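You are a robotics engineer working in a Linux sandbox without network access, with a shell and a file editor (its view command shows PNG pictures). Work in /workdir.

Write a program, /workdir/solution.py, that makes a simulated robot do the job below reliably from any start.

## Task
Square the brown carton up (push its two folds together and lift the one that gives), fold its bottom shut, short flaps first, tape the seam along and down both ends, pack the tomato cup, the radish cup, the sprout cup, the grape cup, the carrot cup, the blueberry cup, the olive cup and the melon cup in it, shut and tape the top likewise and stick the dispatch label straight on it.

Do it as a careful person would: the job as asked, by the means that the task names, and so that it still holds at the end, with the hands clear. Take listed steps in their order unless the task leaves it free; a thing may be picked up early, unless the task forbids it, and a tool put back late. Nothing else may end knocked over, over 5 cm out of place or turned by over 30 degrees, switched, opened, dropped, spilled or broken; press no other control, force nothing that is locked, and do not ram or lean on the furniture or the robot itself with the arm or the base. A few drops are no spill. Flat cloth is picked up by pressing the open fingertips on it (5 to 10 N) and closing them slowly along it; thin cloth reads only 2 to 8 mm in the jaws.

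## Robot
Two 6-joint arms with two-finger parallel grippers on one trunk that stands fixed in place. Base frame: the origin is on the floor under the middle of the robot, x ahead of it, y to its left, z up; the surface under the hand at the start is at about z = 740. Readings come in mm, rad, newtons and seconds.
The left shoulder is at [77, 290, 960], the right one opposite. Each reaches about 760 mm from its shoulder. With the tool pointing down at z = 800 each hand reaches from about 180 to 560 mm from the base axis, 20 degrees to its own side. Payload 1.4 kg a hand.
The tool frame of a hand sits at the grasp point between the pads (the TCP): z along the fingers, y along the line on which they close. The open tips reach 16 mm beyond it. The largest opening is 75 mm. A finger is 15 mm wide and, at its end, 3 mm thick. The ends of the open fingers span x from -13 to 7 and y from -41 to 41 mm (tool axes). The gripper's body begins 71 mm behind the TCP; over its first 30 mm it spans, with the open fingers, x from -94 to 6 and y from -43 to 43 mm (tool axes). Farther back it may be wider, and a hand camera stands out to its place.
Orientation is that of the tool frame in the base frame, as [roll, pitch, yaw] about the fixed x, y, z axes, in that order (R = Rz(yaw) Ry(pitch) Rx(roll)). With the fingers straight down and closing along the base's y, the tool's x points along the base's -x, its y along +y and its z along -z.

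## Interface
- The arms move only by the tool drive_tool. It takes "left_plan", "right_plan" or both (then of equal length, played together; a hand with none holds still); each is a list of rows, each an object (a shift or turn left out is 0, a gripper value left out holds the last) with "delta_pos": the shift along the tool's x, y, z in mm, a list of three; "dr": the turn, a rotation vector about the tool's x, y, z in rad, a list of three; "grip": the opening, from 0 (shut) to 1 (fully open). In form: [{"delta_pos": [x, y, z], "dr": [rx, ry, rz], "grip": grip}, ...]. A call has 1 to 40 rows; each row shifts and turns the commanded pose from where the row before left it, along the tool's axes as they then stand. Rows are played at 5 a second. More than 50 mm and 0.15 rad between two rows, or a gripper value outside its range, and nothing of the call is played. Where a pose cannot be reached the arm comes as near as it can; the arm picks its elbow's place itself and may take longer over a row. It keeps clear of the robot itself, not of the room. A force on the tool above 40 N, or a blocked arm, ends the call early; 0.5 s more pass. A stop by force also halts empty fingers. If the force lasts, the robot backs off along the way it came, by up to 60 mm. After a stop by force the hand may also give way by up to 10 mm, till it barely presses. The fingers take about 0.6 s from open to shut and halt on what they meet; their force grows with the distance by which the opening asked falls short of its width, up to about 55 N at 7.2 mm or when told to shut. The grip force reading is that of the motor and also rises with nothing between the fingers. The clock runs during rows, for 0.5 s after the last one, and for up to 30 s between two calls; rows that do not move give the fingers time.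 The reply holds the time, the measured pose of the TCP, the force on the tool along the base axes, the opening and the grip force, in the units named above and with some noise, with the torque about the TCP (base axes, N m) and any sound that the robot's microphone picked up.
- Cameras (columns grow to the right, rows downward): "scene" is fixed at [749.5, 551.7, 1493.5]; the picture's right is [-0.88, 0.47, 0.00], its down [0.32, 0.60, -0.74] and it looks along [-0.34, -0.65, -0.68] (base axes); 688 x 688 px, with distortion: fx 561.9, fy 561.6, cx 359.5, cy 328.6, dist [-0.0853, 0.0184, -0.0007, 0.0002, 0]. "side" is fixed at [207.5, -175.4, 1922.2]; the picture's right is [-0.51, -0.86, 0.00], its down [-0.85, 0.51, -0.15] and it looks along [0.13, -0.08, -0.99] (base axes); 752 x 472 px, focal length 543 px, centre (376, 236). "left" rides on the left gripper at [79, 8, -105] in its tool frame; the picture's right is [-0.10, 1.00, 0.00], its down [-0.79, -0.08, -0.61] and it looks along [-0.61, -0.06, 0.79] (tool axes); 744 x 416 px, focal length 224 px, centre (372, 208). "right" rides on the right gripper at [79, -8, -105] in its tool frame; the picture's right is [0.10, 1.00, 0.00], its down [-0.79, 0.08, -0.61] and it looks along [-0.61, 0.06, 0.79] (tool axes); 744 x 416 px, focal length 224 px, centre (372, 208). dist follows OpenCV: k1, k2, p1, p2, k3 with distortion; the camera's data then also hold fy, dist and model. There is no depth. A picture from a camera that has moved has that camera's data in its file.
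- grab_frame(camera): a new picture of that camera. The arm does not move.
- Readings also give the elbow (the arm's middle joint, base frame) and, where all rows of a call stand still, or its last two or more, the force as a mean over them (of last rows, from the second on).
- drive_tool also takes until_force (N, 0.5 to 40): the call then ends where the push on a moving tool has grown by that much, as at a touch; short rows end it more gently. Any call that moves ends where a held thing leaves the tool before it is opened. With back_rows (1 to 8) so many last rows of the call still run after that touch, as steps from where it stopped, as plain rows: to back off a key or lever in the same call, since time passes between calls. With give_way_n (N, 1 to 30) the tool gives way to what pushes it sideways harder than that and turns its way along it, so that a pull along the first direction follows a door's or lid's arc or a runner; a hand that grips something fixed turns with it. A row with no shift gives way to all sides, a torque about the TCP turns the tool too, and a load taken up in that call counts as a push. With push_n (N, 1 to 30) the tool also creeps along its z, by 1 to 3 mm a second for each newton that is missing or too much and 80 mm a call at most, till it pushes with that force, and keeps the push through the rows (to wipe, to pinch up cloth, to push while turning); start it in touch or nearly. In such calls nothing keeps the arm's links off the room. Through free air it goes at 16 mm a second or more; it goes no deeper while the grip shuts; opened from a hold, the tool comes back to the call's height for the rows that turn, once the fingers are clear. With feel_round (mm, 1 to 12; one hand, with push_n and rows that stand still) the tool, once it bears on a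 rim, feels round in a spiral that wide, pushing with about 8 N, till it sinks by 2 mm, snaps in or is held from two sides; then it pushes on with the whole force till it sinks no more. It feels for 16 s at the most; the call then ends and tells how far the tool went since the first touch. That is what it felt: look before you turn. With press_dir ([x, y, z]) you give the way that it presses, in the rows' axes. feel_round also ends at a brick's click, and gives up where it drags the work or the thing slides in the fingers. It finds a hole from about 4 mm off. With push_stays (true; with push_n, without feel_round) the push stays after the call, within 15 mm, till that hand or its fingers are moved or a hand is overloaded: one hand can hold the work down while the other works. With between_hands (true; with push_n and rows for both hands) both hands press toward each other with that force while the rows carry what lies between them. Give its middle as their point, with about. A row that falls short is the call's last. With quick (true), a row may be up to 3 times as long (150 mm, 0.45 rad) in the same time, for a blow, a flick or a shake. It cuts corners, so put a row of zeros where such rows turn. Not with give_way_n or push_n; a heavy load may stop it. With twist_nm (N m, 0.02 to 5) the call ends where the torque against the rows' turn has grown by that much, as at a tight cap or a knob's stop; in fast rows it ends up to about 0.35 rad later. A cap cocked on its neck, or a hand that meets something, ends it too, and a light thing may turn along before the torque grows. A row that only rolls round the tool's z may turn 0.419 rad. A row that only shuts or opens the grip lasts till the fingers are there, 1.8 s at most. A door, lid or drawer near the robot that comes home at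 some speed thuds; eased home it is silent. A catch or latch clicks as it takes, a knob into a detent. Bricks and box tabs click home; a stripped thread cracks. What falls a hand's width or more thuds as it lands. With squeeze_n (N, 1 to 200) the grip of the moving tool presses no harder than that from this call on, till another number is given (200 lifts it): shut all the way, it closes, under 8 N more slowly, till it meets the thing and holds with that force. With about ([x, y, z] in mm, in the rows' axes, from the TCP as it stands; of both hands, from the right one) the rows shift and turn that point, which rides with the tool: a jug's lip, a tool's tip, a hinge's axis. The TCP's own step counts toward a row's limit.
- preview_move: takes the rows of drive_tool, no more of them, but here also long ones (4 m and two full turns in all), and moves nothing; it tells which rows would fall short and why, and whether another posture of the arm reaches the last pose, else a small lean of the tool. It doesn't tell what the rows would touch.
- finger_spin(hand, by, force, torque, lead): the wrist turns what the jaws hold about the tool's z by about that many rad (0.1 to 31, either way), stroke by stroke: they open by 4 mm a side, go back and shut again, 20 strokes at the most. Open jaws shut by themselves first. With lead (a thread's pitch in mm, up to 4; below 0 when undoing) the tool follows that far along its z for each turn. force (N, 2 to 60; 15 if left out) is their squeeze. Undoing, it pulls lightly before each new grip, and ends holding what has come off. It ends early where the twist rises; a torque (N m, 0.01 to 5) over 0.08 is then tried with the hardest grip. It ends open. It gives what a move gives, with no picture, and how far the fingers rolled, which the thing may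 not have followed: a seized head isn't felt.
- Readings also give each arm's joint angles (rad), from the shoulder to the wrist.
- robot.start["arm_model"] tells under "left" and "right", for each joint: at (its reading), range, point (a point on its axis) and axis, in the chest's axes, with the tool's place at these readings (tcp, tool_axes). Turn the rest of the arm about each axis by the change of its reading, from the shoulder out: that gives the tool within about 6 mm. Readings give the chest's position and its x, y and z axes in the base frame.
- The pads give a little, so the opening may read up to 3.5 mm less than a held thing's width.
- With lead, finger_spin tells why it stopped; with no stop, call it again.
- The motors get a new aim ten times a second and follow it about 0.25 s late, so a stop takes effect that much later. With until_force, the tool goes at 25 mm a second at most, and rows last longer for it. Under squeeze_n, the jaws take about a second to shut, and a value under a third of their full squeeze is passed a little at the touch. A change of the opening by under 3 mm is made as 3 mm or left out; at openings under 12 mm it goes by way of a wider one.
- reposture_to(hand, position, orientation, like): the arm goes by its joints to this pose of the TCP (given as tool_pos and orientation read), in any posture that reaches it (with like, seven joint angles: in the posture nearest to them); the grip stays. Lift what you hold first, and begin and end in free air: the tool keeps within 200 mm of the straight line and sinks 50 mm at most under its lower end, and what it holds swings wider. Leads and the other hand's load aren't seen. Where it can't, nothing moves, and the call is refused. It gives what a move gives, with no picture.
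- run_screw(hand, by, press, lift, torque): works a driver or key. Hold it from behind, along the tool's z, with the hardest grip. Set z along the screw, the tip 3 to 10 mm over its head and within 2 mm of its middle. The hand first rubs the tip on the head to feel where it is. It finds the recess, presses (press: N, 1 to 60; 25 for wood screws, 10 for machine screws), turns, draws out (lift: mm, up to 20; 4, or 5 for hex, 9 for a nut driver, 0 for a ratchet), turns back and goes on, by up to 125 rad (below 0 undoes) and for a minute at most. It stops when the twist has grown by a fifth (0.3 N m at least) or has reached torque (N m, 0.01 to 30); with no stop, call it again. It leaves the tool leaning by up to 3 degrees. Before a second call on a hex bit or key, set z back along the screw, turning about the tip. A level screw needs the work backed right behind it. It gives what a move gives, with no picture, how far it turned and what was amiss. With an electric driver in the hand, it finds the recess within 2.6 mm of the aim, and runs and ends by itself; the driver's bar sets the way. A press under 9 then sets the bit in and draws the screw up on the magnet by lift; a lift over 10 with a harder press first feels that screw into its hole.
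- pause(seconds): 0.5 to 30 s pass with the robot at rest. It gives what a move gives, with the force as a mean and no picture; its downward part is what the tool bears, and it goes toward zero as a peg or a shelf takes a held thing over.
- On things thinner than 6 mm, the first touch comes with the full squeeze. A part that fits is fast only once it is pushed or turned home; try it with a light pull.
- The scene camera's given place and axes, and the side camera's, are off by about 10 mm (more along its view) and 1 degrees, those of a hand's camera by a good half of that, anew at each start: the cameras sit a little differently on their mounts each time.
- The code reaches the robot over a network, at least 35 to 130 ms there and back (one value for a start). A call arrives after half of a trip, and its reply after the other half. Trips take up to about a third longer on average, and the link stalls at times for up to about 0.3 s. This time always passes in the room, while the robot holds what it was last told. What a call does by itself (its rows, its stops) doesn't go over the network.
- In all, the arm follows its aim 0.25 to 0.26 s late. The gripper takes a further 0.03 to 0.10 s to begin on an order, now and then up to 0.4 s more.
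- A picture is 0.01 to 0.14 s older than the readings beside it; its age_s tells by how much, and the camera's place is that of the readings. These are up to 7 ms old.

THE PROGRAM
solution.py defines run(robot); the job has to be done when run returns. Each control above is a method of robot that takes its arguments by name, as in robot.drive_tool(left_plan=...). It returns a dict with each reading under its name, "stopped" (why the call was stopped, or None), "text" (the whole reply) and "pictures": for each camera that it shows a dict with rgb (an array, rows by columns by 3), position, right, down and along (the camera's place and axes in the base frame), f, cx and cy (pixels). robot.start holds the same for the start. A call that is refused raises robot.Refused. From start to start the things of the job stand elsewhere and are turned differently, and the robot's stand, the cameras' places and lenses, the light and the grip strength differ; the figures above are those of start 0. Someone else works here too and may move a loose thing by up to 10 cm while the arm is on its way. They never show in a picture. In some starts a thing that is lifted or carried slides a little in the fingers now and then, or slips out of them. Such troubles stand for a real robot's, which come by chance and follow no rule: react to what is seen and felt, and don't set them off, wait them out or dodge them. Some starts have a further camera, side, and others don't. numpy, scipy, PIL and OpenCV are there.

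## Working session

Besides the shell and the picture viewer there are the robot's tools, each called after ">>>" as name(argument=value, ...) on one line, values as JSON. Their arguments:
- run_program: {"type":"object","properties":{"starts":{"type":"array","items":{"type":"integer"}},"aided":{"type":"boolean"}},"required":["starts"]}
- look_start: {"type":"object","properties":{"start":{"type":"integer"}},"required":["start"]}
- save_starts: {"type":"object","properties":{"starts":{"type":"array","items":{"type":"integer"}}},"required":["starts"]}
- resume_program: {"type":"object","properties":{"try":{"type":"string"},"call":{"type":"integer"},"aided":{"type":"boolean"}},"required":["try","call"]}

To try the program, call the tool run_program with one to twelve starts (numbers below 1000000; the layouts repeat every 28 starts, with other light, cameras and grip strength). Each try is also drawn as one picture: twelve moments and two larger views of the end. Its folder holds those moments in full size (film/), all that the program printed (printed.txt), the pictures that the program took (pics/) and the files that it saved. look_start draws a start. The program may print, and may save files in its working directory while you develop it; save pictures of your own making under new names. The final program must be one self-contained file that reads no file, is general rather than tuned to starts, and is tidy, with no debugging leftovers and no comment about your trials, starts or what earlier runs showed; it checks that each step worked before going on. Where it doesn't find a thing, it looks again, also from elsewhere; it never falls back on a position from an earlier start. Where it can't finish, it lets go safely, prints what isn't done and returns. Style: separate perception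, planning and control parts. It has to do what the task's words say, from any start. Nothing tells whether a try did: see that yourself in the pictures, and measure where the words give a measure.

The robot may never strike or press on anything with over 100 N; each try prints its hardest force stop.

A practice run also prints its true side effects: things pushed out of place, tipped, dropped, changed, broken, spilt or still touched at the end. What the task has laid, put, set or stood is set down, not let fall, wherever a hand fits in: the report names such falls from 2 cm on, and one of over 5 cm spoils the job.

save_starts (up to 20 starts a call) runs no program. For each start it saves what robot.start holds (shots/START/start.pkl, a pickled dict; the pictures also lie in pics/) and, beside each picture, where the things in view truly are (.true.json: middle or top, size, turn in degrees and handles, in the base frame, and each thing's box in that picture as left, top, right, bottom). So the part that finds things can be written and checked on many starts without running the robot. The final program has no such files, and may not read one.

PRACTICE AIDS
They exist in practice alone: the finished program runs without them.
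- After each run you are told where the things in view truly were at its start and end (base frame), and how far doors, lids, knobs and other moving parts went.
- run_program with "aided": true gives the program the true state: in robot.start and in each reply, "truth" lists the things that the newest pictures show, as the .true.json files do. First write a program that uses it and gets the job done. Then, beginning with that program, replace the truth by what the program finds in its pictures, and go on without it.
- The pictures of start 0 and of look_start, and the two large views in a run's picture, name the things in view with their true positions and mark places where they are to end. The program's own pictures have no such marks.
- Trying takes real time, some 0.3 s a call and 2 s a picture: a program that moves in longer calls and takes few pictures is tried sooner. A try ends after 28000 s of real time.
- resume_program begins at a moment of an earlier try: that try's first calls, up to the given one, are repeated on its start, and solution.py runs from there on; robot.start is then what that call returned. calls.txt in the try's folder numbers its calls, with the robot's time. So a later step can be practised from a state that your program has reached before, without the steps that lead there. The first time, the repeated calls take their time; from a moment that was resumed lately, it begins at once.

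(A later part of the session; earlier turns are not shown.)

```bash
cd /workdir; cat src/60_arms.py src/30_body.py
```

```text
# ================================================================= control

def between(start, poses, step, swing):
    """Evenly spaced poses from the start through the given ones."""
    out = []
    for goal in poses:
        far, angle = gap(start, goal)
        count = max(1, math.ceil(far / step - 1e-6), math.ceil(angle / swing - 1e-6))
        out += [blend(start, goal, (k + 1) / count) for k in range(count)]
        start = goal
    return out


class Arms:
    """Both arms and the cameras. All poses that go in and out are true ones, in the base frame."""

    def __init__(self, robot, world):
        self.robot, self.world, self.state = robot, world, robot.start
        self.nominal = {hand: Kinematics(robot.start, hand) for hand in HANDS}
        self.calibration = Calibration(self.nominal)
        self.command = {hand: self.reading(hand) for hand in HANDS}
        self.aim, self.heard, self.adrift = {}, "", set()
        self.load = dict.fromkeys(HANDS, NO_LOAD)
        self.recalibrated()

    @property
    def kin(self):
        return self.calibration.kin

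    def recalibrated(self):
        self.aim = {hand: self.true_pose(hand, self.command[hand]) for hand in HANDS}

    def reading(self, hand):
        R = Rotation.from_euler("xyz", self.state[hand + "_orientation"]).as_matrix()
        return pose(R, self.state[hand + "_tool_pos"])

    def motor_angles(self, hand, reading):
        q, rough = self.nominal[hand].inverse(reading), np.array(self.state[hand + "_joint angles"])[Kinematics.USED]
        return rough if q is None or norm(q - rough) > 2.5 else q

    def load_on(self, hand, q):
        """The torques that the held thing's weight puts on the joints."""
        kin, load = self.nominal[hand], self.load[hand]
        return kin.torques(q, -Z * load.weight, apply(kin.forward(q), load.centre)) if load.weight else np.zeros(6)

    def sag(self, hand, q):
        return self.kin[hand].flex * (self.nominal[hand].weight_on(q) + self.load_on(hand, q))

    def bent_joints(self, hand, reading):
        q = self.motor_angles(hand, reading)
        return q + self.sag(hand, q)

    def true_pose(self, hand, reading):
        return self.kin[hand].forward(self.bent_joints(hand, reading))

    def to_command(self, hand, T):
        q = self.kin[hand].inverse(T)
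        if q is None:
            return self.command[hand] @ inv(self.aim[hand]) @ T
        return self.nominal[hand].forward(q - self.sag(hand, q) - self.load_on(hand, q) / Kinematics.STIFFNESS)

    def joints(self, hand):
        return self.bent_joints(hand, self.reading(hand))

    def read(self, hand):
        return self.true_pose(hand, self.reading(hand))

    def force(self, hand):
        return np.array(self.state[hand + "_ft_force"], float)

    def opening(self, hand):
        return float(self.state[hand + "_opening"])

    def tool_balls(self, hand, opening=None):
        return np.vstack([hand_balls(hand, self.opening(hand) if opening is None else opening), self.load[hand].balls])

    def balls(self, hand):
        return arm_balls(self.kin[hand], self.joints(hand), self.tool_balls(hand))

    def room(self, hand):
        """All that this hand has to keep clear of, with the other arm where it is now."""
        return Room(self.world.groups(), self.balls(OTHER[hand]))

    def look(self, camera):
        """A new picture, or None where the robot lacks that camera."""
        if camera not in self.robot.start["pictures"]:
            return None
        reply = self.robot.grab_frame(camera=camera)
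        self.state = {**self.state, **reply}
        view = View(camera, reply["pictures"][camera])
        if camera in HANDS:
            view.joints = self.motor_angles(camera, self.reading(camera))
            view.torques = self.nominal[camera].weight_on(view.joints) + self.load_on(camera, view.joints)
            view.mount = inv(self.reading(camera)) @ view.given
        self.calibration.correct(view)
        balls = np.vstack([self.balls(hand) for hand in HANDS])
        view.robot = balls[np.linalg.norm(balls[:, :3] - view.eye, axis=1) > 50]
        return view

    def pause(self, seconds):
        self.state = {**self.state, **self.robot.pause(seconds=seconds)}

    def row_to(self, hand, T):
        command = self.to_command(hand, T)
        step = inv(self.command[hand]) @ command
        far, angle = gap(np.eye(4), step)
        step = blend(np.eye(4), step, min(1.0, 49 / max(far, 1), 0.148 / max(angle, 0.01)))
        self.aim[hand], self.command[hand] = T, self.command[hand] @ step
        return {"delta_pos": step[:3, 3].tolist(), "dr": rotvec_of(step[:3, :3]).tolist()}

    def drive(self, paths, grips, options):
        """One call of the robot. Gives the number of rows played, and why it ended early or None."""
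        plans, commands = {}, {}
        for hand, path in paths.items():
            rows, commands[hand] = zip(*[(self.row_to(hand, T), self.command[hand]) for T in path])
            if grips.get(hand) is not None:
                rows[0]["grip"] = min(1.0, max(0.0, grips[hand] / FULL_OPENING))
            plans[hand + "_plan"] = list(rows)
        self.state = self.robot.drive_tool(**plans, **options)
        text, why, played = self.state["text"], self.state["stopped"], len(rows)
        self.heard += " ".join(line for line in text.split("\n") if line.startswith("heard"))
        if why:
            played = int(np.clip(int(re.search(r"\d+|$", why).group() or played), 1, played))
            for hand, path in paths.items():
                self.aim[hand], self.command[hand] = path[played - 1], commands[hand][played - 1]
            self.adrift.update(paths)
        self.resync(*[hand for hand in HANDS if hand + " hand" in (why or "") or hand + " hand out of reach" in text])
        return played, why or ("out of reach" if "out of reach" in text else None)

    def play(self, paths, grips=None, **options):
        """Plays poses, one a row, for one hand or both. Gives None, or why the move ended early. The robot also stops
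        where a finger merely loses touch; then the move goes on."""
        self.heard, aims, alarms = "", dict(self.aim), 0
        while any(paths.values()):
            count = max(map(len, paths.values()))
            paths = {hand: path + path[-1:] * (count - len(path)) for hand, path in paths.items()}
            played, why = self.drive({hand: path[:40] for hand, path in paths.items()}, grips or {}, options)
            if why and ("left the tool" not in why or alarms > 4):
                return why
            if why:
                hand, alarms = "left" if "left hand" in why else "right", alarms + 1
                self.check_hold(hand, 1.0)
                paths = {h: path + path[-1:] * 2 for h, path in {hand: [aims[hand]] * count, **paths}.items()}
            paths = {hand: path[played:] for hand, path in paths.items()}
        for hand in HANDS:
            self.check_hold(hand)
        return None

    def check_hold(self, hand, wait=0.0):
        load = self.load[hand]
        if load.width and wait:
            self.pause(wait)
        if self.opening(hand) < load.width - 0.01 and load.width:
            self.load[hand] = NO_LOAD
            raise Slip("the %s has slipped out of the %s hand" % (load.name, hand))

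    def resync(self, *hands):
        """After a stop, the robot's command is where its tool stands."""
        for hand in hands:
            self.command[hand], self.aim[hand] = self.reading(hand), self.read(hand)
            self.adrift.add(hand)

    def anchor(self, hand):
        """In free air, tells the robot outright where the hand is meant to be, as rows only tell it by how much to move."""
        command = self.command[hand]
        try:
            self.state = self.robot.reposture_to(hand=hand, position=command[:3, 3].tolist(), like=self.state[hand + "_joint angles"],
                                                 orientation=Rotation.from_matrix(command[:3, :3]).as_euler("xyz").tolist())
            self.adrift.discard(hand)
        except self.robot.Refused:
            pass

    def move(self, hand, *poses, step=25.0, swing=0.11, grip=None, **options):
        return self.play({hand: between(self.aim[hand], poses, step, swing)}, {hand: grip}, **options)

    def both(self, pairs, step=25.0, swing=0.11, grips=None, **options):
        """Moves both hands in step through pairs of poses (left, right)."""
        paths, last = {hand: [] for hand in HANDS}, [self.aim[hand] for hand in HANDS]
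        for pair in pairs:
            count = max(len(between(a, [b], step, swing)) for a, b in zip(last, pair))
            for hand, a, b in zip(HANDS, last, pair):
                paths[hand] += [blend(a, b, (k + 1) / count) for k in range(count)]
            last = pair
        return self.play(paths, grips, **options)

    def grip(self, hand, opening, rows=1, **options):
        return self.play({hand: [self.aim[hand]] * rows}, {hand: opening}, **options)

    def let_go(self, hand, opening):
        self.load[hand] = NO_LOAD
        self.move(hand, self.aim[hand])
        self.grip(hand, opening, 2)

    def withdraw(self, hand):
        """Takes an empty hand off whatever it touches."""
        if self.opening(hand) < 8 or self.load[hand].name:
            self.let_go(hand, self.opening(hand) + 15)
        if self.room(hand).clearance(self.balls(hand)) < 25:
            here = self.read(hand)
            self.move(hand, here, backed(here, 30), shifted(backed(here, 50), Z * 35), step=12)

    def park(self, hand):
        """Takes an arm to its own side, out of the way of the other and of the cameras."""
        head = 75 * SIDE[hand]
        place = down(flat(self.kin[hand].base) + heading(head) * 270 + Z * 985, head, 12)
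        if gap(self.aim[hand], place)[0] > 20:
            self.travel(hand, place)

    def settle(self, hand, goal, point=TIP, within=1.5, tries=3):
        """Makes up for the arm's friction and sag, till a point of the free hand is where the goal has it."""
        for _ in range(tries):
            miss = apply(goal, point) - apply(self.read(hand), point)
            if norm(miss) < within or norm(miss) > 25:
                break
            self.move(hand, shifted(self.aim[hand], 0.85 * miss))

    def travel(self, hand, goal, grip=None, room=None, pace=1.0):
        """Goes to a pose by a clear way; the fingers go to the given opening (mm) meanwhile."""
        kin = self.kin[hand]
        target = kin.inverse(goal)
        if kin.margin(target) < 0:
            raise Trouble("a pose is out of the %s arm's reach" % hand)
        balls = self.tool_balls(hand, max(self.opening(hand), grip or 0))
        room = room or self.room(hand)
        if room.clearance(arm_balls(kin, target, balls)) < 0:
            raise Trouble("something is in the %s arm's way" % hand)
        for attempt in range(3):
            start = kin.inverse(self.aim[hand])
            start = self.joints(hand) if start is None else start
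            way = PathPlanner(kin, room, balls, attempt).plan(start, target)
            if way is None:
                break
            rows, last, before = [], self.aim[hand], self.aim[hand]
            for a, b in zip(way, way[1:]):
                for s in np.linspace(0, 1, 2 + int(np.abs(b - a).max() / 0.012))[1:]:
                    T = kin.forward(a + (b - a) * s)
                    far, angle = gap(last, T)
                    if far > 36 * pace or angle > 0.125:
                        rows.append(before)
                        last = before
                    before = T
            rows = [self.aim[hand]] + between(self.aim[hand], rows + [goal], 44, 0.14)
            why = self.play({hand: rows[1:]}, {hand: grip})
            misses = [far + 200 * angle for far, angle in (gap(self.read(hand), T) for T in rows)]
            if why is None and misses[-1] < 35:
                return self.anchor(hand) if hand in self.adrift else None
            self.resync(hand)
            at = int(np.argmin(misses))
            self.move(hand, *rows[max(0, at - 4):max(1, at)][::-1])
            room = room.plus(**{"hitch %d" % attempt: [drum(pose(None, rows[min(at + 1, len(rows) - 1)][:3, 3]), 5, 5)]})
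        raise Trouble("no clear way for the %s arm" % hand)


# ======================================================= models: the robot

TABLE = 740.0
TIP = vec(-3, 0, 16)
FULL_OPENING = 75.0
CAMERA_IN_TOOL = {"left": vec(79, 8, -105), "right": vec(79, -8, -105)}
FINGER_BALLS = np.array([[-3, 1, 12, 4.5], [-5, 2, 3, 9], [-5, 4, -12, 11], [-24, 3, -14, 9], [-6, 8, -32, 13],
                         [-27, 7, -34, 12], [-48, 5, -36, 10], [-6, 15, -58, 16], [-34, 15, -58, 16],
                         [-60, 14, -58, 16], [-83, 14, -62, 16]], float)
FINGERTIPS = [0, 1, len(FINGER_BALLS), len(FINGER_BALLS) + 1]
FINGER_ENDS = [k + n for n in (0, len(FINGER_BALLS)) for k in range(4)]
FINGERS = list(range(2 * len(FINGER_BALLS)))
PALM_BALLS = np.array([[-12, 26, -84, 20], [-12, -26, -84, 20], [-76, 26, -84, 20], [-76, -26, -84, 20],
                       [-44, 18, -92, 28], [-44, -18, -92, 28], [-44, 0, -128, 35], [-44, 0, -166, 36],
                       [12, 0, -98, 14], [38, 0, -101, 9], [57, 0, -103, 9]], float)


def box(T, half):
    return T, np.asarray(half, float), False


def drum(T, radius, half_height):
    return T, vec(radius, radius, half_height), True


def hand_balls(hand, opening):
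    """Balls (x, y, z, radius) that cover a hand, in its tool frame; the fingers' balls come first."""
    one = FINGER_BALLS + vec(0, opening / 2, 0, 0)
    return np.vstack([one, one * vec(1, -1, 1, 1), PALM_BALLS, np.append(CAMERA_IN_TOOL[hand], 20)])


def close_hand(hand, opening):
    """Like hand_balls, for tight places: the fingers as points on their edges."""
    edges = [np.linspace([x0, y0, 16, 0], [x1, y1, -57, 0], 11) for x0, x1 in ((-12, -96), (-5, -45), (2, 5))
             for y0, y1 in ((0, 0), (3.5, 27))]
    one = np.vstack(edges) + vec(0, opening / 2, 0, 0)
    return np.vstack([one, one * vec(1, -1, 1, 1), hand_balls(hand, opening)[len(FINGERS):]])


def placed(T, balls):
    return np.column_stack([apply(T, balls[:, :3]), balls[:, 3]])


def arm_balls(kin, q, tool_balls):
    """Balls that cover the hand (first) and the moving links of an arm."""
    links = kin.chain(q)
    shoulder, elbow, pitch = (apply(links[k], kin.points[k + 1]) for k in range(3))
    wrist = apply(links[3], kin.wrist0)
    motor = wrist + 1.4 * (apply(links[3], kin.points[4]) - wrist)
    along = unit(pitch - elbow)
    knee = elbow + 14 * along + 56 * cross(along, links[0][:3, :3] @ kin.side0)
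    centres = [motor, (motor + pitch) / 2] + [pitch + (knee - pitch) * s for s in (0, 0.2, 0.4, 0.6, 0.8, 1)] \
        + [elbow + (shoulder - elbow) * s for s in (0, 0.15, 0.3)]
    radii = [36, 36, 42, 38, 38, 42, 48, 48, 48, 42, 42]
    return np.vstack([placed(links[-1] @ kin.tool0, tool_balls), np.column_stack([centres, radii])])


class Room:
    """What an arm has to keep clear of: named groups of boxes and drums, and balls."""

    def __init__(self, groups, balls=None):
        self.groups = groups
        shapes = [s for group in groups.values() for s in group]
        self.names = [name for name, group in groups.items() for _ in group]
        self.axes = np.array([s[0][:3, :3] for s in shapes])
        self.offsets = np.einsum("sj,sjk->sk", np.array([s[0][:3, 3] for s in shapes]), self.axes)[:, None]
        self.halves = np.array([s[1] for s in shapes])[:, None]
        self.round = np.array([s[2] for s in shapes])
        self.balls = balls

    def without(self, *names):
        return Room({k: v for k, v in self.groups.items() if k not in names}, self.balls)

    def plus(self, **groups):
        return Room({**self.groups, **groups}, self.balls)

    def gaps(self, balls):
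        """The free distance from each shape (rows) to each ball (columns)."""
        local = np.abs(balls[:, :3] @ self.axes - self.offsets)
        local[self.round, :, 0] = np.hypot(local[self.round, :, 0], local[self.round, :, 1])
        local[self.round, :, 1] = 0
        out = local - self.halves
        return np.sqrt((np.maximum(out, 0) ** 2).sum(2)) + np.minimum(out.max(2), 0) - balls[:, 3]

    def clearance(self, balls):
        least = self.gaps(balls).min()
        return float(least if self.balls is None else min(least, ball_gap(balls, self.balls)))


def ball_gap(a, b):
    d = np.sqrt(((a[:, None, :3] - b[None, :, :3]) ** 2).sum(2))
    return float((d - a[:, None, 3] - b[None, :, 3]).min())


def screened(eye, points, balls):
    """Which points the balls hide from an eye."""
    rays, centres = np.asarray(points, float).reshape(-1, 3) - eye, balls[:, :3] - eye
    lengths = np.linalg.norm(rays, axis=1)[:, None]
    along = rays @ centres.T / lengths
    aside = (centres ** 2).sum(1) - along ** 2
    return ((along > 0) & (along < lengths) & (aside < balls[:, 3] ** 2)).any(1).reshape(np.shape(points)[:-1])


FIXED_SHAPES = {
    "table": [box(pose(None, [0, 0, TABLE - 100]), [3000, 3000, 100])],
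    "robot": [box(pose(None, [0, 0, 830]), [125, 420, 70]), drum(pose(None, [-60, 0, 1200]), 70, 400),
              box(pose(None, [0, 0, 1450]), [170, 120, 110])]
    + [drum(pose(None, [65, 300 * side, 950]), 62, 55) for side in (1, -1)],
}
```

```bash
cd /workdir; cat tr.sh; ls runs | tail -8; W=170 ./tr.sh 102_start29 56 112 'look\|anchor'
```

```text
#!/bin/bash
# tr.sh RUN FROM TO [grep -v pattern]: trace lines between two calls
R=$(ls -d /workdir/runs/$1* | head -1)
awk -v a=$2 -v b=$3 '/^ *[0-9]+ +[0-9]+\.[0-9] /{n=$1} n>=a&&n<=b' $R/trace.txt | grep -v "${4:-^ *find_lids\| look \|hand_view\|park\|view_from}" | sed 's/  */ /g;s/\[ /[/g' | cut -c1-${W:-170}
098_start24
099_start24
100_start24
101_start24
102_start138
102_start29
102_start61
102_start94
 56 138.3 calibrate:2044 R[205 -692 890] e[-2 0 -1] a1 F[-1 -3 1] o75.2 
 find_lids ra[4 4]
 58 141.6 calibrate:2044 R[124 -549 944] e[-1 0 0] a1 F[-1 -3 0] o75.2 
 find_lids ra[3 4]
 find_lids ol[-2 0] to[-1 0] sp[-2 -1] gr[-2 0] ca[-1 0] bl[-2 0] me[-1 0] ra[2 3]
 find_lids to[-1 -1] ol[-2 0] sp[-2 -1] ca[-1 1] me[-2 0] gr[-2 0] bl[-2 0] ra[2 2]
 find_lids sp[-2 0] gr[-1 0] to[-2 1] bl[0 -1] ca[-2 0]
 find_lids to[0 -1] ca[1 1]
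 find_lids ra[3 3]
 find_lids me[-1 0] ol[-2 -1] ca[-1 0] bl[-2 0]
 find_lids ol[-3 0] me[-1 0] to[-2 -2] bl[-2 0]
 find_lids ol[-2 0] ca[-2 0] bl[-1 -1] me[-1 -1]
 find_lids gr[-3 -1] ol[-2 -1] me[-2 0]
 find_lids to[-1 0] ca[-1 0] ol[-2 -1] me[-1 0] gr[-2 -1] bl[-2 0] sp[-2 -2]
 find_lids ol[-3 0] to[-2 0] gr[-3 0] bl[-2 0]
 find_lids ol[-2 0] gr[-2 -1] sp[-3 -1] to[-1 0] bl[-1 -1] me[-1 -2]
 find_lids ol[-3 -2]
 find_lids to[-2 0] gr[-2 1] bl[-1 1]
 find_lids ol[-2 0] gr[-2 0] sp[-2 -1] bl[-2 0]
 find_lids bl[-2 -1] to[-1 -1] ol[-2 -1] gr[-1 -1]
 find_lids ca[0 -1] ol[-2 -1] bl[-1 -1] gr[-2 -1] me[-1 -1]
 find_lids ol[-1 -1] ca[-1 -1] to[-1 0] me[-1 -1] bl[-1 -2] gr[-1 -1]
 find_lids to[-2 0] ol[-2 0] gr[-2 0] sp[-2 -1] bl[-2 0]
 find_lids gr[-4 0] ol[-4 0] sp[-3 -1]
 find_lids ol[-2 -1] ca[-1 -1]
 find_lids ol[-4 0] gr[-4 0] bl[-4 1] me[-3 1]
 find_lids ol[-2 2] to[-2 1] gr[-2 2] sp[-2 1]
 find_lids ol[-1 1] bl[-1 1] gr[-1 0] sp[-1 -1]
 find_lids ra[3 2]
 find_lids ra[3 3]
 find_lids ra[2 3]
 fit_carton 0.95 at [335. -121. 747.] yaw -90 pitch 90 roll 0 skew 2 up [0, 1, 0, 0] low [0, 0, 0, 0]
 true at [335. -120. 747.] yaw -90 pitch 90 roll 0 skew 2 up [0, 0, 0, 0] low [0, 0, 0, 0]
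 find_gun [265. -474. 769.] 10 err [0.4 0.4 0. ] -0.0
 find_label [411. -573. 815.] -90 err [1.3 2.5 0. ] 0.1
 ===== ready_gun
 60 160.4 hand_view:2012 R[283 -492 943] e[-2 -1 -1] a1 F[-2 3 -1] o75.2 
 find_gun [267. -472. 769.] 10 err [2.2 2.4 0. ] 0.3
 62 162.4 hand_view:2012 R[285 -488 942] e[-2 0 -2] a1 F[1 -5 0] o75.2 
 find_gun [268. -472. 769.] 10 err [3.2 2.2 0. ] 0.3
 64 167.5 take_gun:2287 R[282 -468 879] e[-1 1 0] a1 F[4 -2 -1] o52.0 
 65 168.8 take_gun:2288 R[284 -469 814] e[1 0 0] a0 F[-1 0 2] o52.0 
 find_gun [266. -474. 769.] 10 err [0.9 0.4 0. ] -0.2
 67 170.5 take_gun:2293 R[284 -469 770] e[1 1 1] a0 F[-1 0 3] o52.0 
 68 171.7 take_gun:2294 R[283 -469 769] e[0 0 0] a0 F[1 0 3] o21.6 
 69 173.6 take_gun:2299 R[281 -469 858] e[-2 0 -1] a0 F[0 0 -7] o21.6 
 70 175.2 leave_gun:2303 R[244 -522 859] e[-1 -1 0] a1 F[3 -3 -5] o21.6 
 71 177.0 leave_gun:2304 R[246 -522 770] e[1 -1 1] a0 F[1 -3 0] o21.6 
 72 177.8 let_go:1930 R[245 -523 770] e[0 -2 1] a0 F[1 0 1] o21.6 
 73 179.5 let_go:1931 R[245 -523 770] e[0 -2 1] a0 F[0 1 0] o51.6 
 74 181.1 leave_gun:2307 R[243 -521 877] e[-2 0 -2] a0 F[-2 2 -2] o51.6 
 75 185.2 hand_view:2012 R[260 -533 951] e[-2 -1 -1] a0 F[-4 6 -2] o51.6 
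 find_gun [229. -528. 769.] 24 err [0.7 2.8 0. ] -0.1
 ===== square_up
 77 187.4 park:1946 R[132 -558 985] e[2 3 0] a1 F[2 -4 2] o51.6 
 78 190.8 hand_view:2012 L[266 217 956] e[-1 1 0] a0 F[-1 0 0] o75.2 
 find_lids to[-1 -1] gr[-2 0] ca[0 -1] ol[-3 0]
 80 194.1 take_cup:2181 L[275 152 868] e[-3 0 1] a1 F[-5 3 0] o75.2 
 81 195.1 take_cup:2182 L[277 152 836] e[-1 -1 1] a0 F[-1 0 2] o75.2 
 82 196.0 take_cup:2183 L[276 152 835] e[-2 -1 1] a1 F[0 0 3] o75.2 
 find_lids to[-2 0] ol[-1 1] gr[-1 1]
 84 197.3 take_cup:2188 L[277 151 796] e[-1 -2 0] a1 F[-1 0 2] o75.2 
 85 199.8 take_cup:2189 L[277 152 796] e[-2 -1 0] a0 F[0 0 0] o53.2 
 86 201.4 take_cup:2197 L[276 153 877] e[-2 0 0] a0 F[2 -1 -4] o53.2 
 87 202.6 leave_cup:2202 L[243 228 878] e[-1 0 1] a0 F[5 -2 -1] o53.2 
 88 204.6 leave_cup:2203 L[243 228 798] e[-1 1 2] a0 F[-1 0 2] o53.2 
 89 205.4 let_go:1930 L[243 228 798] e[-1 1 2] a0 F[-2 0 2] o53.2 
 90 206.6 let_go:1931 L[243 228 798] e[-1 1 2] a0 F[-1 -1 1] o75.2 
 91 208.1 leave_cup:2206 L[244 226 866] e[-1 -1 -1] a0 F[0 1 -3] o75.2 
 92 212.1 hand_view:2012 L[418 -62 945] e[-2 0 0] a1 F[-5 7 -2] o75.2 
 find_lids ca[-1 1]
 94 216.0 take_cup:2181 L[504 -60 863] e[-2 1 0] a1 F[-3 3 1] o75.2 
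 95 217.0 take_cup:2182 L[505 -59 833] e[-1 1 1] a1 F[0 1 2] o75.2 
 find_lids 
 97 218.4 take_cup:2188 L[506 -59 794] e[-1 1 0] a1 F[-4 3 2] o75.2 
 98 221.0 take_cup:2189 L[505 -60 794] e[-1 0 0] a0 F[0 0 1] o53.2 
 99 222.4 take_cup:2197 L[506 -60 870] e[0 0 -4] a0 F[2 -2 -4] o53.2 
100 225.1 leave_cup:2202 L[367 229 872] e[-2 1 -2] a1 F[4 -1 -1] o53.2 
101 227.1 leave_cup:2203 L[368 228 793] e[-1 0 1] a0 F[0 1 3] o53.2 
102 227.9 let_go:1930 L[369 229 793] e[0 1 1] a0 F[0 0 3] o53.2 
103 229.1 let_go:1931 L[368 228 793] e[-1 0 0] a0 F[0 0 2] o75.2 
104 230.6 leave_cup:2206 L[368 228 864] e[-1 0 0] a0 F[1 0 -3] o75.2 
105 234.2 hand_view:2012 L[480 71 940] e[-1 0 0] a0 F[-6 6 -2] o75.2 
 find_lids me[-2 1]
107 238.6 take_cup:2181 L[570 94 864] e[-1 0 1] a1 F[-2 0 0] o75.2 
108 239.6 take_cup:2182 L[570 95 832] e[-1 1 1] a0 F[-1 0 2] o75.2 
109 240.4 take_cup:2183 L[570 94 831] e[-2 1 0] a1 F[-7 3 0] o75.2 
 find_lids bl[1 0] me[1 -2]
111 241.9 take_cup:2188 L[571 93 795] e[0 1 2] a1 F[-1 0 3] o75.2 
112 244.3 take_cup:2189 L[571 93 792] e[-1 1 -1] a0 F[1 0 0] o53.2 
```

```bash
cd /workdir; grep -n "bend_past\|lean_on" runs/102_start61/trace.txt | cut -c1-150 | head -16; cat src/50_paths.py | sed -n 1,167p
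```

```text
255:164 338.2 bend_past_squa:2361 L[413  65 813] e[-1  1  1] a0 F[-7  1  1] o0.0 
256:165 339.6 bend_past_squa:2362 L[411  52 768] e[-2  1  2] a0 F[-4  3  2] o0.0 
257:166 340.4 bend_past_squa:2363 L[412  51 766] e[-1  1  1] a0 F[-6  1  2] o0.0 
258:167 341.2 bend_past_squa:2364 L[411  42 764] e[-2  1  1] a0 F[-5  2  2] o0.0 
259:168 344.8 bend_past_squa:2365 R[ 379 -367  927] e[-1  0  0] a1 F[-1  1 -1] o74.8 
260:169 346.6 bend_past_squa:2366 R[ 384 -310  879] e[ 1  0 -1] a0 F[-5  2  1] o74.8 
261:170 348.0 lean_on:2359     R[ 385 -278  883] e[ 2 -2 -4] a1 F[ 4 -4 -1] o74.8 
262:171 349.4 lean_on:2359     R[ 385 -248  898] e[ 0 -2 -4] a1 F[ 4 -4 -2] o74.8 
263:172 350.9 lean_on:2359     R[ 399 -217  901] e[12 -7  7] a4 F[ -2 -15  11] o75.2 
264:173 352.7 lean_on:2359     R[ 398 -177  906] e[19 11 20] a8 F[0 0 1] o74.8 stopped in row 3 (right hand): the held thing left the tool; the comman
265:174 353.7 lean_on:2359     R[ 395 -177  902] e[16 11 16] a6 F[ 1  0 12] o75.2 
266:175 356.9 bend_past_squa:2371 L[424 222 959] e[ 0 -2  4] a3 F[-6 -1 -2] o0.0 
267:176 358.3 lean_on:2359     R[ 394 -144  895] e[11 11 12] a5 F[-2  0  7] o75.2 
268:177 359.9 lean_on:2359     R[ 392 -112  876] e[3 5 4] a2 F[-4 -1  3] o74.8 
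269:178 361.4 lean_on:2359     R[400 -77 865] e[ 8 13 14] a5 F[-4 -7 18] o74.8 
270:180 374.1 bend_past_squa:2376 R[ 384 -284  961] e[-1 -1 -3] a2 F[-4  3 -2] o74.8 


# ============================================== planning: ways and viewpoints

class PathPlanner:
    """Free moves of one arm in joint space: straight if that is clear, else by two random trees."""

    WEIGHTS = vec(1.0, 1.0, 0.8, 0.55, 0.5, 0.4)

    def __init__(self, kin, room, tool_balls, seed=0):
        self.kin, self.room, self.tool_balls = kin, room, tool_balls
        self.random = np.random.default_rng(seed)
        self.low, self.high = kin.low + 0.1, kin.high - 0.1
        self.low[4], self.high[4], self.high[2] = kin.low[4] + 0.2, kin.high[4] - 0.2, kin.high[2] - 0.35
        self.ends, self.margin = [], 0.0

    def clearance(self, q):
        return self.room.clearance(arm_balls(self.kin, q, self.tool_balls))

    def distance(self, a, b):
        return np.sqrt((((a - b) * self.WEIGHTS) ** 2).sum(-1))

    def free(self, q):
        """Near the ends the path may be as tight as they are; elsewhere it keeps the margin."""
        need = min([self.margin] + [c - 1 + 60 * self.distance(q, end) for end, c in self.ends])
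        return self.clearance(q) >= need

    def open_between(self, a, b):
        count = max(1, math.ceil(self.distance(a, b) / 0.035))
        order = sorted(range(1, count + 1), key=lambda k: -(k & -k))
        return all(self.free(a + (b - a) * k / count) for k in order)

    def plan(self, start, goal):
        self.ends = [(start, self.clearance(start)), (goal, self.clearance(goal))]
        for self.margin, rounds in ((35, 250), (20, 500), (8, 1500)):
            path = [start, goal] if self.open_between(start, goal) else self.grow(start, goal, rounds)
            if path:
                return self.shorten(path)
        return None

    def sample(self, start, goal, spread):
        middle = start + (goal - start) * self.random.random()
        return np.clip(middle + self.random.normal(0, spread, 6) / np.sqrt(self.WEIGHTS), self.low, self.high)

    def grow(self, start, goal, rounds):
        trees = [([start], [-1]), ([goal], [-1])]
        for k in range(rounds):
            mine, other = trees[k % 2], trees[1 - k % 2]
            target = self.sample(start, goal, self.random.choice([0.15, 0.3, 0.6]))
            if self.extend(mine, target, 2) is not None and self.extend(other, mine[0][-1], 30):
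                halves = []
                for nodes, parents in trees:
                    chain, at = [], len(nodes) - 1
                    while at >= 0:
                        chain.append(nodes[at])
                        at = parents[at]
                    halves.append(chain)
                return halves[0][::-1] + halves[1][1:]
        return None

    def extend(self, tree, target, steps):
        """True if the tree has reached the target, False if it came nearer, None if it is stuck."""
        nodes, parents = tree
        at, result = int(np.argmin(self.distance(np.array(nodes), target))), None
        for _ in range(steps):
            far = self.distance(nodes[at], target)
            q = nodes[at] + (target - nodes[at]) * min(1.0, 0.16 / max(far, 1e-9))
            if not self.open_between(nodes[at], q):
                break
            nodes.append(q)
            parents.append(at)
            at, result = len(nodes) - 1, far <= 0.16
            if result:
                break
        return result

    def shorten(self, path):
        for _ in range(40 if len(path) > 2 else 0):
            if len(path) < 3:
                break
            i, j = sorted(self.random.choice(len(path) - 1, 2, replace=False))
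            a = path[i] + (path[i + 1] - path[i]) * self.random.random()
            b = path[j] + (path[j + 1] - path[j]) * self.random.random()
            if self.open_between(path[i], path[j + 1]):
                path = path[:i + 1] + path[j + 1:]
            elif self.open_between(a, b):
                path = path[:i + 1] + [a, b] + path[j + 1:]
        return path


def strain(kin, T, room, tool_balls, skip=None, want=25.0):
    """How awkward a tool pose is: 0 with room to spare, 1 at a joint's end or in touch, more beyond.
    The balls that `skip` picks may touch. Also gives the arm's balls."""
    q = kin.inverse(T)
    if q is None:
        return 6 + norm(T[:3, 3] - kin.base) / 200, None
    balls = arm_balls(kin, q, tool_balls)
    tested = balls if skip is None else np.delete(balls, skip, 0)
    return max(0.0, 1 - kin.margin(q) / 0.35, 1 - room.clearance(tested) / want), balls


def camera_mount(hand):
    return pose(axes_zx([-0.61, -0.06 * SIDE[hand], 0.79], [-0.10 * SIDE[hand], 1, 0]), CAMERA_IN_TOOL[hand])


def in_sight(camera, points, balls):
    """Which points a hand's camera has well inside its picture, with none of the balls in between."""
    local = apply(inv(camera), points)
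    u, v = (local[:, :2] / np.maximum(local[:, 2:], 20)).T
    apart = np.linalg.norm(balls[:, :3] - camera[:3, 3], axis=1) > 50
    return (np.abs(u) < 1.4) & (np.abs(v) < 0.78) & ~screened(camera[:3, 3], points, balls[apart] + vec(0, 0, 0, 4))


def plan_survey(kin, hand, room, tool_balls, lids, count, done, seed=0):
    """Postures, as unlike each other and those `done` as may be, from which the hand's camera sees the lids."""
    random, mount, least = np.random.default_rng(seed), camera_mount(hand), min(len(lids), 4)
    candidates = []
    for attempt in range(6000):
        middle = lids[random.integers(len(lids))] * 0.4 + lids.mean(0) * 0.6
        rise = random.uniform(35, 85)
        eye = middle + (heading(random.uniform(0, 360)) * cosd(rise) + Z * sind(rise)) * random.uniform(190, 520)
        R = axes_zx(middle - eye, heading(random.uniform(0, 360))) @ turn(X, -random.uniform(10, 32)) \
            @ turn(Y, random.uniform(-35, 35))
        q = kin.inverse(pose(R, eye) @ inv(mount))
        if kin.margin(q) < 0.2 or q[2] > 2.45 or kin.weight_on(q)[1] < 2:
            continue
        balls = arm_balls(kin, q, tool_balls)
        rays = lids - eye
        sharp = (rays @ R[:, 2]) * np.linalg.norm(rays, axis=1) / np.maximum(-rays[:, 2], 1) < 720
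        seen = int((in_sight(pose(R, eye), lids, balls) & sharp).sum())
        if seen >= least - attempt // 2500 and seen and room.clearance(balls) > 55:
            candidates.append((q, seen))
            if len(candidates) >= 25 * count:
                break
    chosen = []
    while candidates and len(chosen) < count:
        taken = np.array(done + chosen or [kin.q0])
        best = max(range(len(candidates)),
                   key=lambda k: np.linalg.norm(taken - candidates[k][0], axis=1).min() * math.sqrt(candidates[k][1]))
        chosen.append(candidates.pop(best)[0])
    return chosen


def plan_view(kin, hand, room, tool_balls, points, eye, near=None, seed=1):
    """A tool pose from which the hand's camera, about at `eye`, has the points in the free part of its picture."""
    points, mount = np.atleast_2d(points), camera_mount(hand)
    span = norm(eye - points.mean(0))

    def cost(q):
        balls = arm_balls(kin, q, tool_balls)
        camera = kin.forward(q) @ mount
        local = apply(inv(camera), points)
        u, v = (local[:, :2] / np.maximum(local[:, 2:], 20)).T
        outside = max(0, np.abs(u).max() - 1.3) + max(0, v.max() + 0.1) + max(0, -0.8 - v.min())
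        tight = max(0, 1 - kin.margin(q) / 0.25) + 2 * max(0, 1 - room.clearance(balls) / 45)
        away = 0 if near is None else 0.04 * norm(q - near)
        return 3 * outside + 2 * tight + norm(camera[:3, 3] - eye) / span + 0.1 * abs(u.mean()) + away

    seeds = [kin.q0] + ([] if near is None else [near])
    look = unit(points.mean(0) - eye)
    for roll in range(0, 360, 30):
        R = turn(look, roll) @ axes_zx(look, cross(look, vec(0.3, 0.5, 0.8))) @ turn(X, -25)
        q = kin.inverse(pose(R, eye) @ inv(mount))
        if q is not None:
            seeds.append(np.clip(q, kin.low + 0.2, kin.high - 0.2))
    q, _ = minimise(cost, seeds, [0.2] * 6, rounds=30, seed=seed)
    return kin.forward(q)
```

```bash
cd /workdir; grep -n -A42 "come_beside\|squeeze" runs/102_start29/trace.txt | grep -v "find_lids" | sed 's/  */ /g;s/\[ /[/g' | cut -c1-200 | sed -n 1,70p
```

```text
202:125 264.2 come_beside_fo:2327 L[329 105 846] e[-2 0 0] a0 F[3 -1 -1] o48.4 
203:126 265.8 come_beside_fo:2327 R[331 -346 847] e[0 0 1] a0 F[-4 0 1] o0.0 
204-127 265.8 look left lw=2 lbf=0 ltf=0 rbf=0 ([335.0, -35.0, 742.0], -90.0, 0)
205-128 265.8 look right lw=2 rw=2 lbf=0 ltf=0 ([335.0, -35.0, 742.0], -90.0, 0)
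206-129 265.8 look scene lw=2 rw=2 lbf=0 ltf=0 ([335.0, -35.0, 742.0], -90.0, 0)
207-130 265.8 look side lw=2 rw=2 lbf=0 ltf=0 ([335.0, -35.0, 742.0], -90.0, 0)
208- fit_carton 0.98 at [335. -120. 747.] yaw -90 pitch 90 roll 0 skew 2 up [1, 1, 1, 0] low [0, 0, 0, 0]
209- true at [335. -120. 747.] yaw -90 pitch 90 roll -0 skew 2 up [0, 0, 1, 0] low [0, 0, 0, 0]
210:131 267.8 come_beside_fo:2330 L[331 104 779] e[-1 0 2] a0 F[0 0 2] o0.0 R[332 -346 780] e[1 0 2] a0 F[-2 -1 2] o0.0 
211:132 268.6 come_beside_fo:2332 L[331 105 777] e[-2 0 1] a0 F[-4 2 2] o0.0 
212:133 269.4 come_beside_fo:2332 R[331 -345 777] e[0 1 1] a0 F[-1 0 2] o0.0 
213:134 270.7 come_beside_fo:2333 L[331 105 756] e[-2 0 2] a0 F[0 -1 2] o0.0 R[331 -346 756] e[0 0 2] a0 F[1 0 2] o0.0 
214:135 272.3 squeeze:2322 L[334 92 756] e[-3 13 -1] a3 F[1 5 3] o0.0 R[330 -331 758] e[1 -12 -2] a3 F[-3 -5 2] o0.0 
215:136 273.7 squeeze:2322 L[345 92 756] e[-10 13 -1] a4 F[-8 5 5] o0.0 R[348 -332 758] e[0 -13 -2] a4 F[-4 -4 1] o0.0 
216:137 275.1 squeeze:2322 L[368 91 756] e[-6 12 -1] a3 F[-6 5 2] o0.0 R[367 -332 758] e[0 -13 -2] a4 F[-6 -3 2] o0.0 
217:138 276.5 squeeze:2322 L[388 91 756] e[-5 13 -1] a3 F[-7 6 4] o0.0 R[386 -331 758] e[1 -13 -2] a4 F[-4 -4 1] o0.0 
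218:139 277.9 squeeze:2322 L[405 91 756] e[-6 13 -1] a4 F[-6 6 3] o0.0 R[406 -331 758] e[2 -13 -1] a4 F[-5 -4 1] o0.0 
219-140 280.8 fetch:2339 L[406 106 844] e[-1 1 -2] a0 F[0 -2 -3] o0.0 R[405 -345 845] e[-1 1 -1] a0 F[-3 1 -2] o0.0 
220-141 282.8 hand_view:2012 L[351 82 1002] e[2 1 -1] a0 F[5 -2 2] o0.0 
221-142 282.8 look left rw=2 rbf=0 bw=178 bbf=0 ([409.0, -36.0, 742.0], -90.0, 0)
222-143 289.4 hand_view:2012 R[245 -417 970] e[-1 0 -1] a1 F[0 -2 1] o0.0 
223-144 289.4 look right lbf=0 lw=2 fbf=0 rbf=0 ([409.0, -36.0, 742.0], -90.0, 0)
224-145 289.4 look scene lbf=0 lw=2 fbf=0 rbf=0 ([409.0, -36.0, 742.0], -90.0, 0)
225-146 289.4 look side lbf=0 lw=2 fbf=0 rbf=0 ([409.0, -36.0, 742.0], -90.0, 0)
230- fit_carton 0.98 at [410. -120. 747.] yaw -90 pitch 90 roll 0 skew 2 up [0, 0, 1, 1] low [0, 0, 0, 0]
231- true at [409. -121. 747.] yaw -90 pitch 90 roll 0 skew 2 up [0, 0, 0, 0] low [0, 0, 0, 0]
232:147 292.3 come_beside_fo:2327 L[406 103 847] e[0 -1 1] a0 F[0 1 2] o0.0 
233:148 298.6 come_beside_fo:2327 R[409 -347 847] e[0 0 1] a1 F[-3 0 -1] o0.0 
234-149 298.6 look left lw=2 rw=2 lbf=0 ltf=0 ([409.0, -36.0, 742.0], -90.0, 0)
235-150 298.6 look right lw=2 rw=2 lbf=0 ltf=0 ([409.0, -36.0, 742.0], -90.0, 0)
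236-151 298.6 look scene lw=2 rw=2 lbf=0 ltf=0 ([409.0, -36.0, 742.0], -90.0, 0)
237-152 298.6 look side lw=2 rw=2 lbf=0 ltf=0 ([409.0, -36.0, 742.0], -90.0, 0)
238- fit_carton 0.98 at [409. -121. 747.] yaw -90 pitch 90 roll 0 skew 2 up [0, 0, 1, 1] low [0, 0, 0, 0]
239- true at [410. -121. 747.] yaw -90 pitch 90 roll 0 skew 2 up [0, 0, 1, 1] low [0, 0, 0, 0]
240:153 300.6 come_beside_fo:2330 L[404 104 779] e[-2 0 1] a0 F[0 1 2] o0.0 R[410 -346 780] e[1 0 2] a0 F[-1 0 3] o0.0 
241:154 301.4 come_beside_fo:2332 L[405 105 778] e[-2 1 1] a0 F[-4 1 1] o0.0 
242:155 302.2 come_beside_fo:2332 R[409 -346 778] e[1 1 2] a0 F[-1 -1 2] o0.0 
243:156 303.4 come_beside_fo:2333 L[406 104 756] e[-1 0 1] a0 F[0 0 2] o0.0 R[408 -346 755] e[0 1 1] a0 F[0 -1 4] o0.0 
244:157 305.2 squeeze:2322 L[407 92 755] e[-3 14 -1] a4 F[2 3 2] o0.0 R[407 -330 757] e[0 -11 -3] a3 F[2 -4 -2] o0.0 
245:158 307.5 squeeze:2322 L[406 89 756] e[-11 46 -7] a12 F[7 14 7] o0.0 R[407 -326 761] e[5 -41 -10] a12 F[2 -17 -3] o0.0 
246:159 309.9 squeeze:2322 L[405 85 756] e[-17 82 -25] a22 F[5 28 7] o0.0 R[407 -322 769] e[10 -72 -23] a21 F[1 -28 -1] o0.0 
247:160 311.9 squeeze:2322 L[405 85 756] e[-17 82 -25] a22 F[4 28 8] o0.0 R[405 -318 802] e[8 -68 -21] a21 F[2 -24 2] o0.0 
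248:161 313.9 squeeze:2322 L[405 92 751] e[-13 22 15] a6 F[2 8 30] o0.0 R[403 -307 841] e[-1 -28 -9] a9 F[0 -10 2] o0.0 
249:162 315.1 squeeze:2322 L[404 93 752] e[-11 20 13] a5 F[4 9 29] o0.0 R[404 -284 870] e[-2 -29 -4] a8 F[4 -14 7] o0.0 
250:163 316.6 squeeze:2322 L[408 64 770] e[-3 12 -7] a3 F[4 2 -3] o0.0 R[405 -246 896] e[-1 -9 -3] a2 F[5 -3 1] o0.0 
251:164 317.8 squeeze:2322 L[407 51 771] e[-2 8 -5] a2 F[4 0 0] o0.0 R[408 -221 911] e[0 -5 -3] a1 F[0 -2 -2] o0.0 
252:165 319.0 squeeze:2322 L[407 46 771] e[0 7 -4] a2 F[-2 2 1] o0.0 R[406 -196 916] e[-3 -5 -2] a1 F[4 -3 0] o0.0 
253:166 320.4 squeeze:2322 L[407 50 768] e[0 6 -4] a2 F[2 3 0] o0.0 R[405 -162 911] e[-5 -10 -1] a2 F[-5 -4 0] o0.0 
254:167 322.4 squeeze:2322 L[406 55 766] e[0 -1 1] a0 F[0 0 0] o0.0 R[407 -243 908] e[-1 -2 -1] a1 F[-2 0 -1] o0.0 
255:168 324.1 squeeze:2322 L[406 55 766] e[0 -1 1] a0 F[-1 0 2] o0.0 R[408 -302 883] e[-1 0 0] a1 F[-6 3 -1] o0.0 
256:169 325.7 squeeze:2322 L[405 55 765] e[-1 -1 1] a0 F[0 0 1] o0.0 R[408 -347 835] e[-1 0 0] a0 F[3 -1 0] o0.0 
257-170 327.3 pop:2349 R[409 -397 882] e[0 0 -2] a1 F[1 0 -2] o0.0 
258-171 330.4 hand_view:2012 L[325 118 1090] e[3 -1 -2] a0 F[2 -1 -1] o0.0 
259-172 330.4 look left rw=43 rbf=0 bw=136 btf=0 ([406.0, -94.0, 742.0], -90.0, 0)
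260-173 335.3 hand_view:2012 R[281 -415 931] e[-1 0 -2] a1 F[0 -3 -2] o0.0 
261-174 335.3 look right rbf=0 bbf=0 rw=43 bw=136 ([406.0, -94.0, 742.0], -90.0, 0)
262-175 335.3 look scene rbf=0 bbf=0 rw=43 bw=136 ([406.0, -94.0, 742.0], -90.0, 0)
263-176 335.3 look side rbf=0 bbf=0 rw=43 bw=136 ([406.0, -94.0, 742.0], -90.0, 0)
268- fit_carton 0.95 at [405. -154. 803.] yaw -91 pitch 90 roll 0 skew 44 up [0, 1, 1, -1] low [0, 0, 0, 0]
269- true at [405. -155. 802.] yaw -90 pitch 90 roll 0 skew 44 up [0, 0, 1, 0] low [0, 0, 0, 0]
270-177 339.8 bend_past_squa:2361 L[402 69 814] e[-2 1 1] a0 F[0 1 2] o0.0 
271-178 341.2 bend_past_squa:2362 L[402 55 769] e[-3 1 2] a1 F[-3 2 2] o0.0 
272-179 342.0 bend_past_squa:2363 L[404 55 766] e[-2 1 2] a1 F[-5 1 1] o0.0 
273-180 342.8 bend_past_squa:2364 L[403 46 763] e[-4 2 1] a1 F[-5 2 2] o0.0 
274-181 346.9 bend_past_squa:2365 R[395 -366 925] e[0 1 0] a0 F[-3 4 0] o74.8 
275-182 348.5 bend_past_squa:2366 R[395 -311 878] e[0 -2 0] a0 F[1 -2 0] o74.8 
276-183 349.9 lean_on:2359 R[394 -276 885] e[1 -2 -2] a1 F[4 -5 -1] o74.8 
277-184 351.3 lean_on:2359 R[394 -246 900] e[0 -2 -2] a1 F[4 -4 -1] o74.8 
278-185 352.7 lean_on:2359 R[401 -212 900] e[8 -4 6] a3 F[1 -13 8] o75.2 
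279-186 353.9 lean_on:2359 R[403 -188 902] e[18 -3 15] a6 F[-2 -22 22] o75.6 
```

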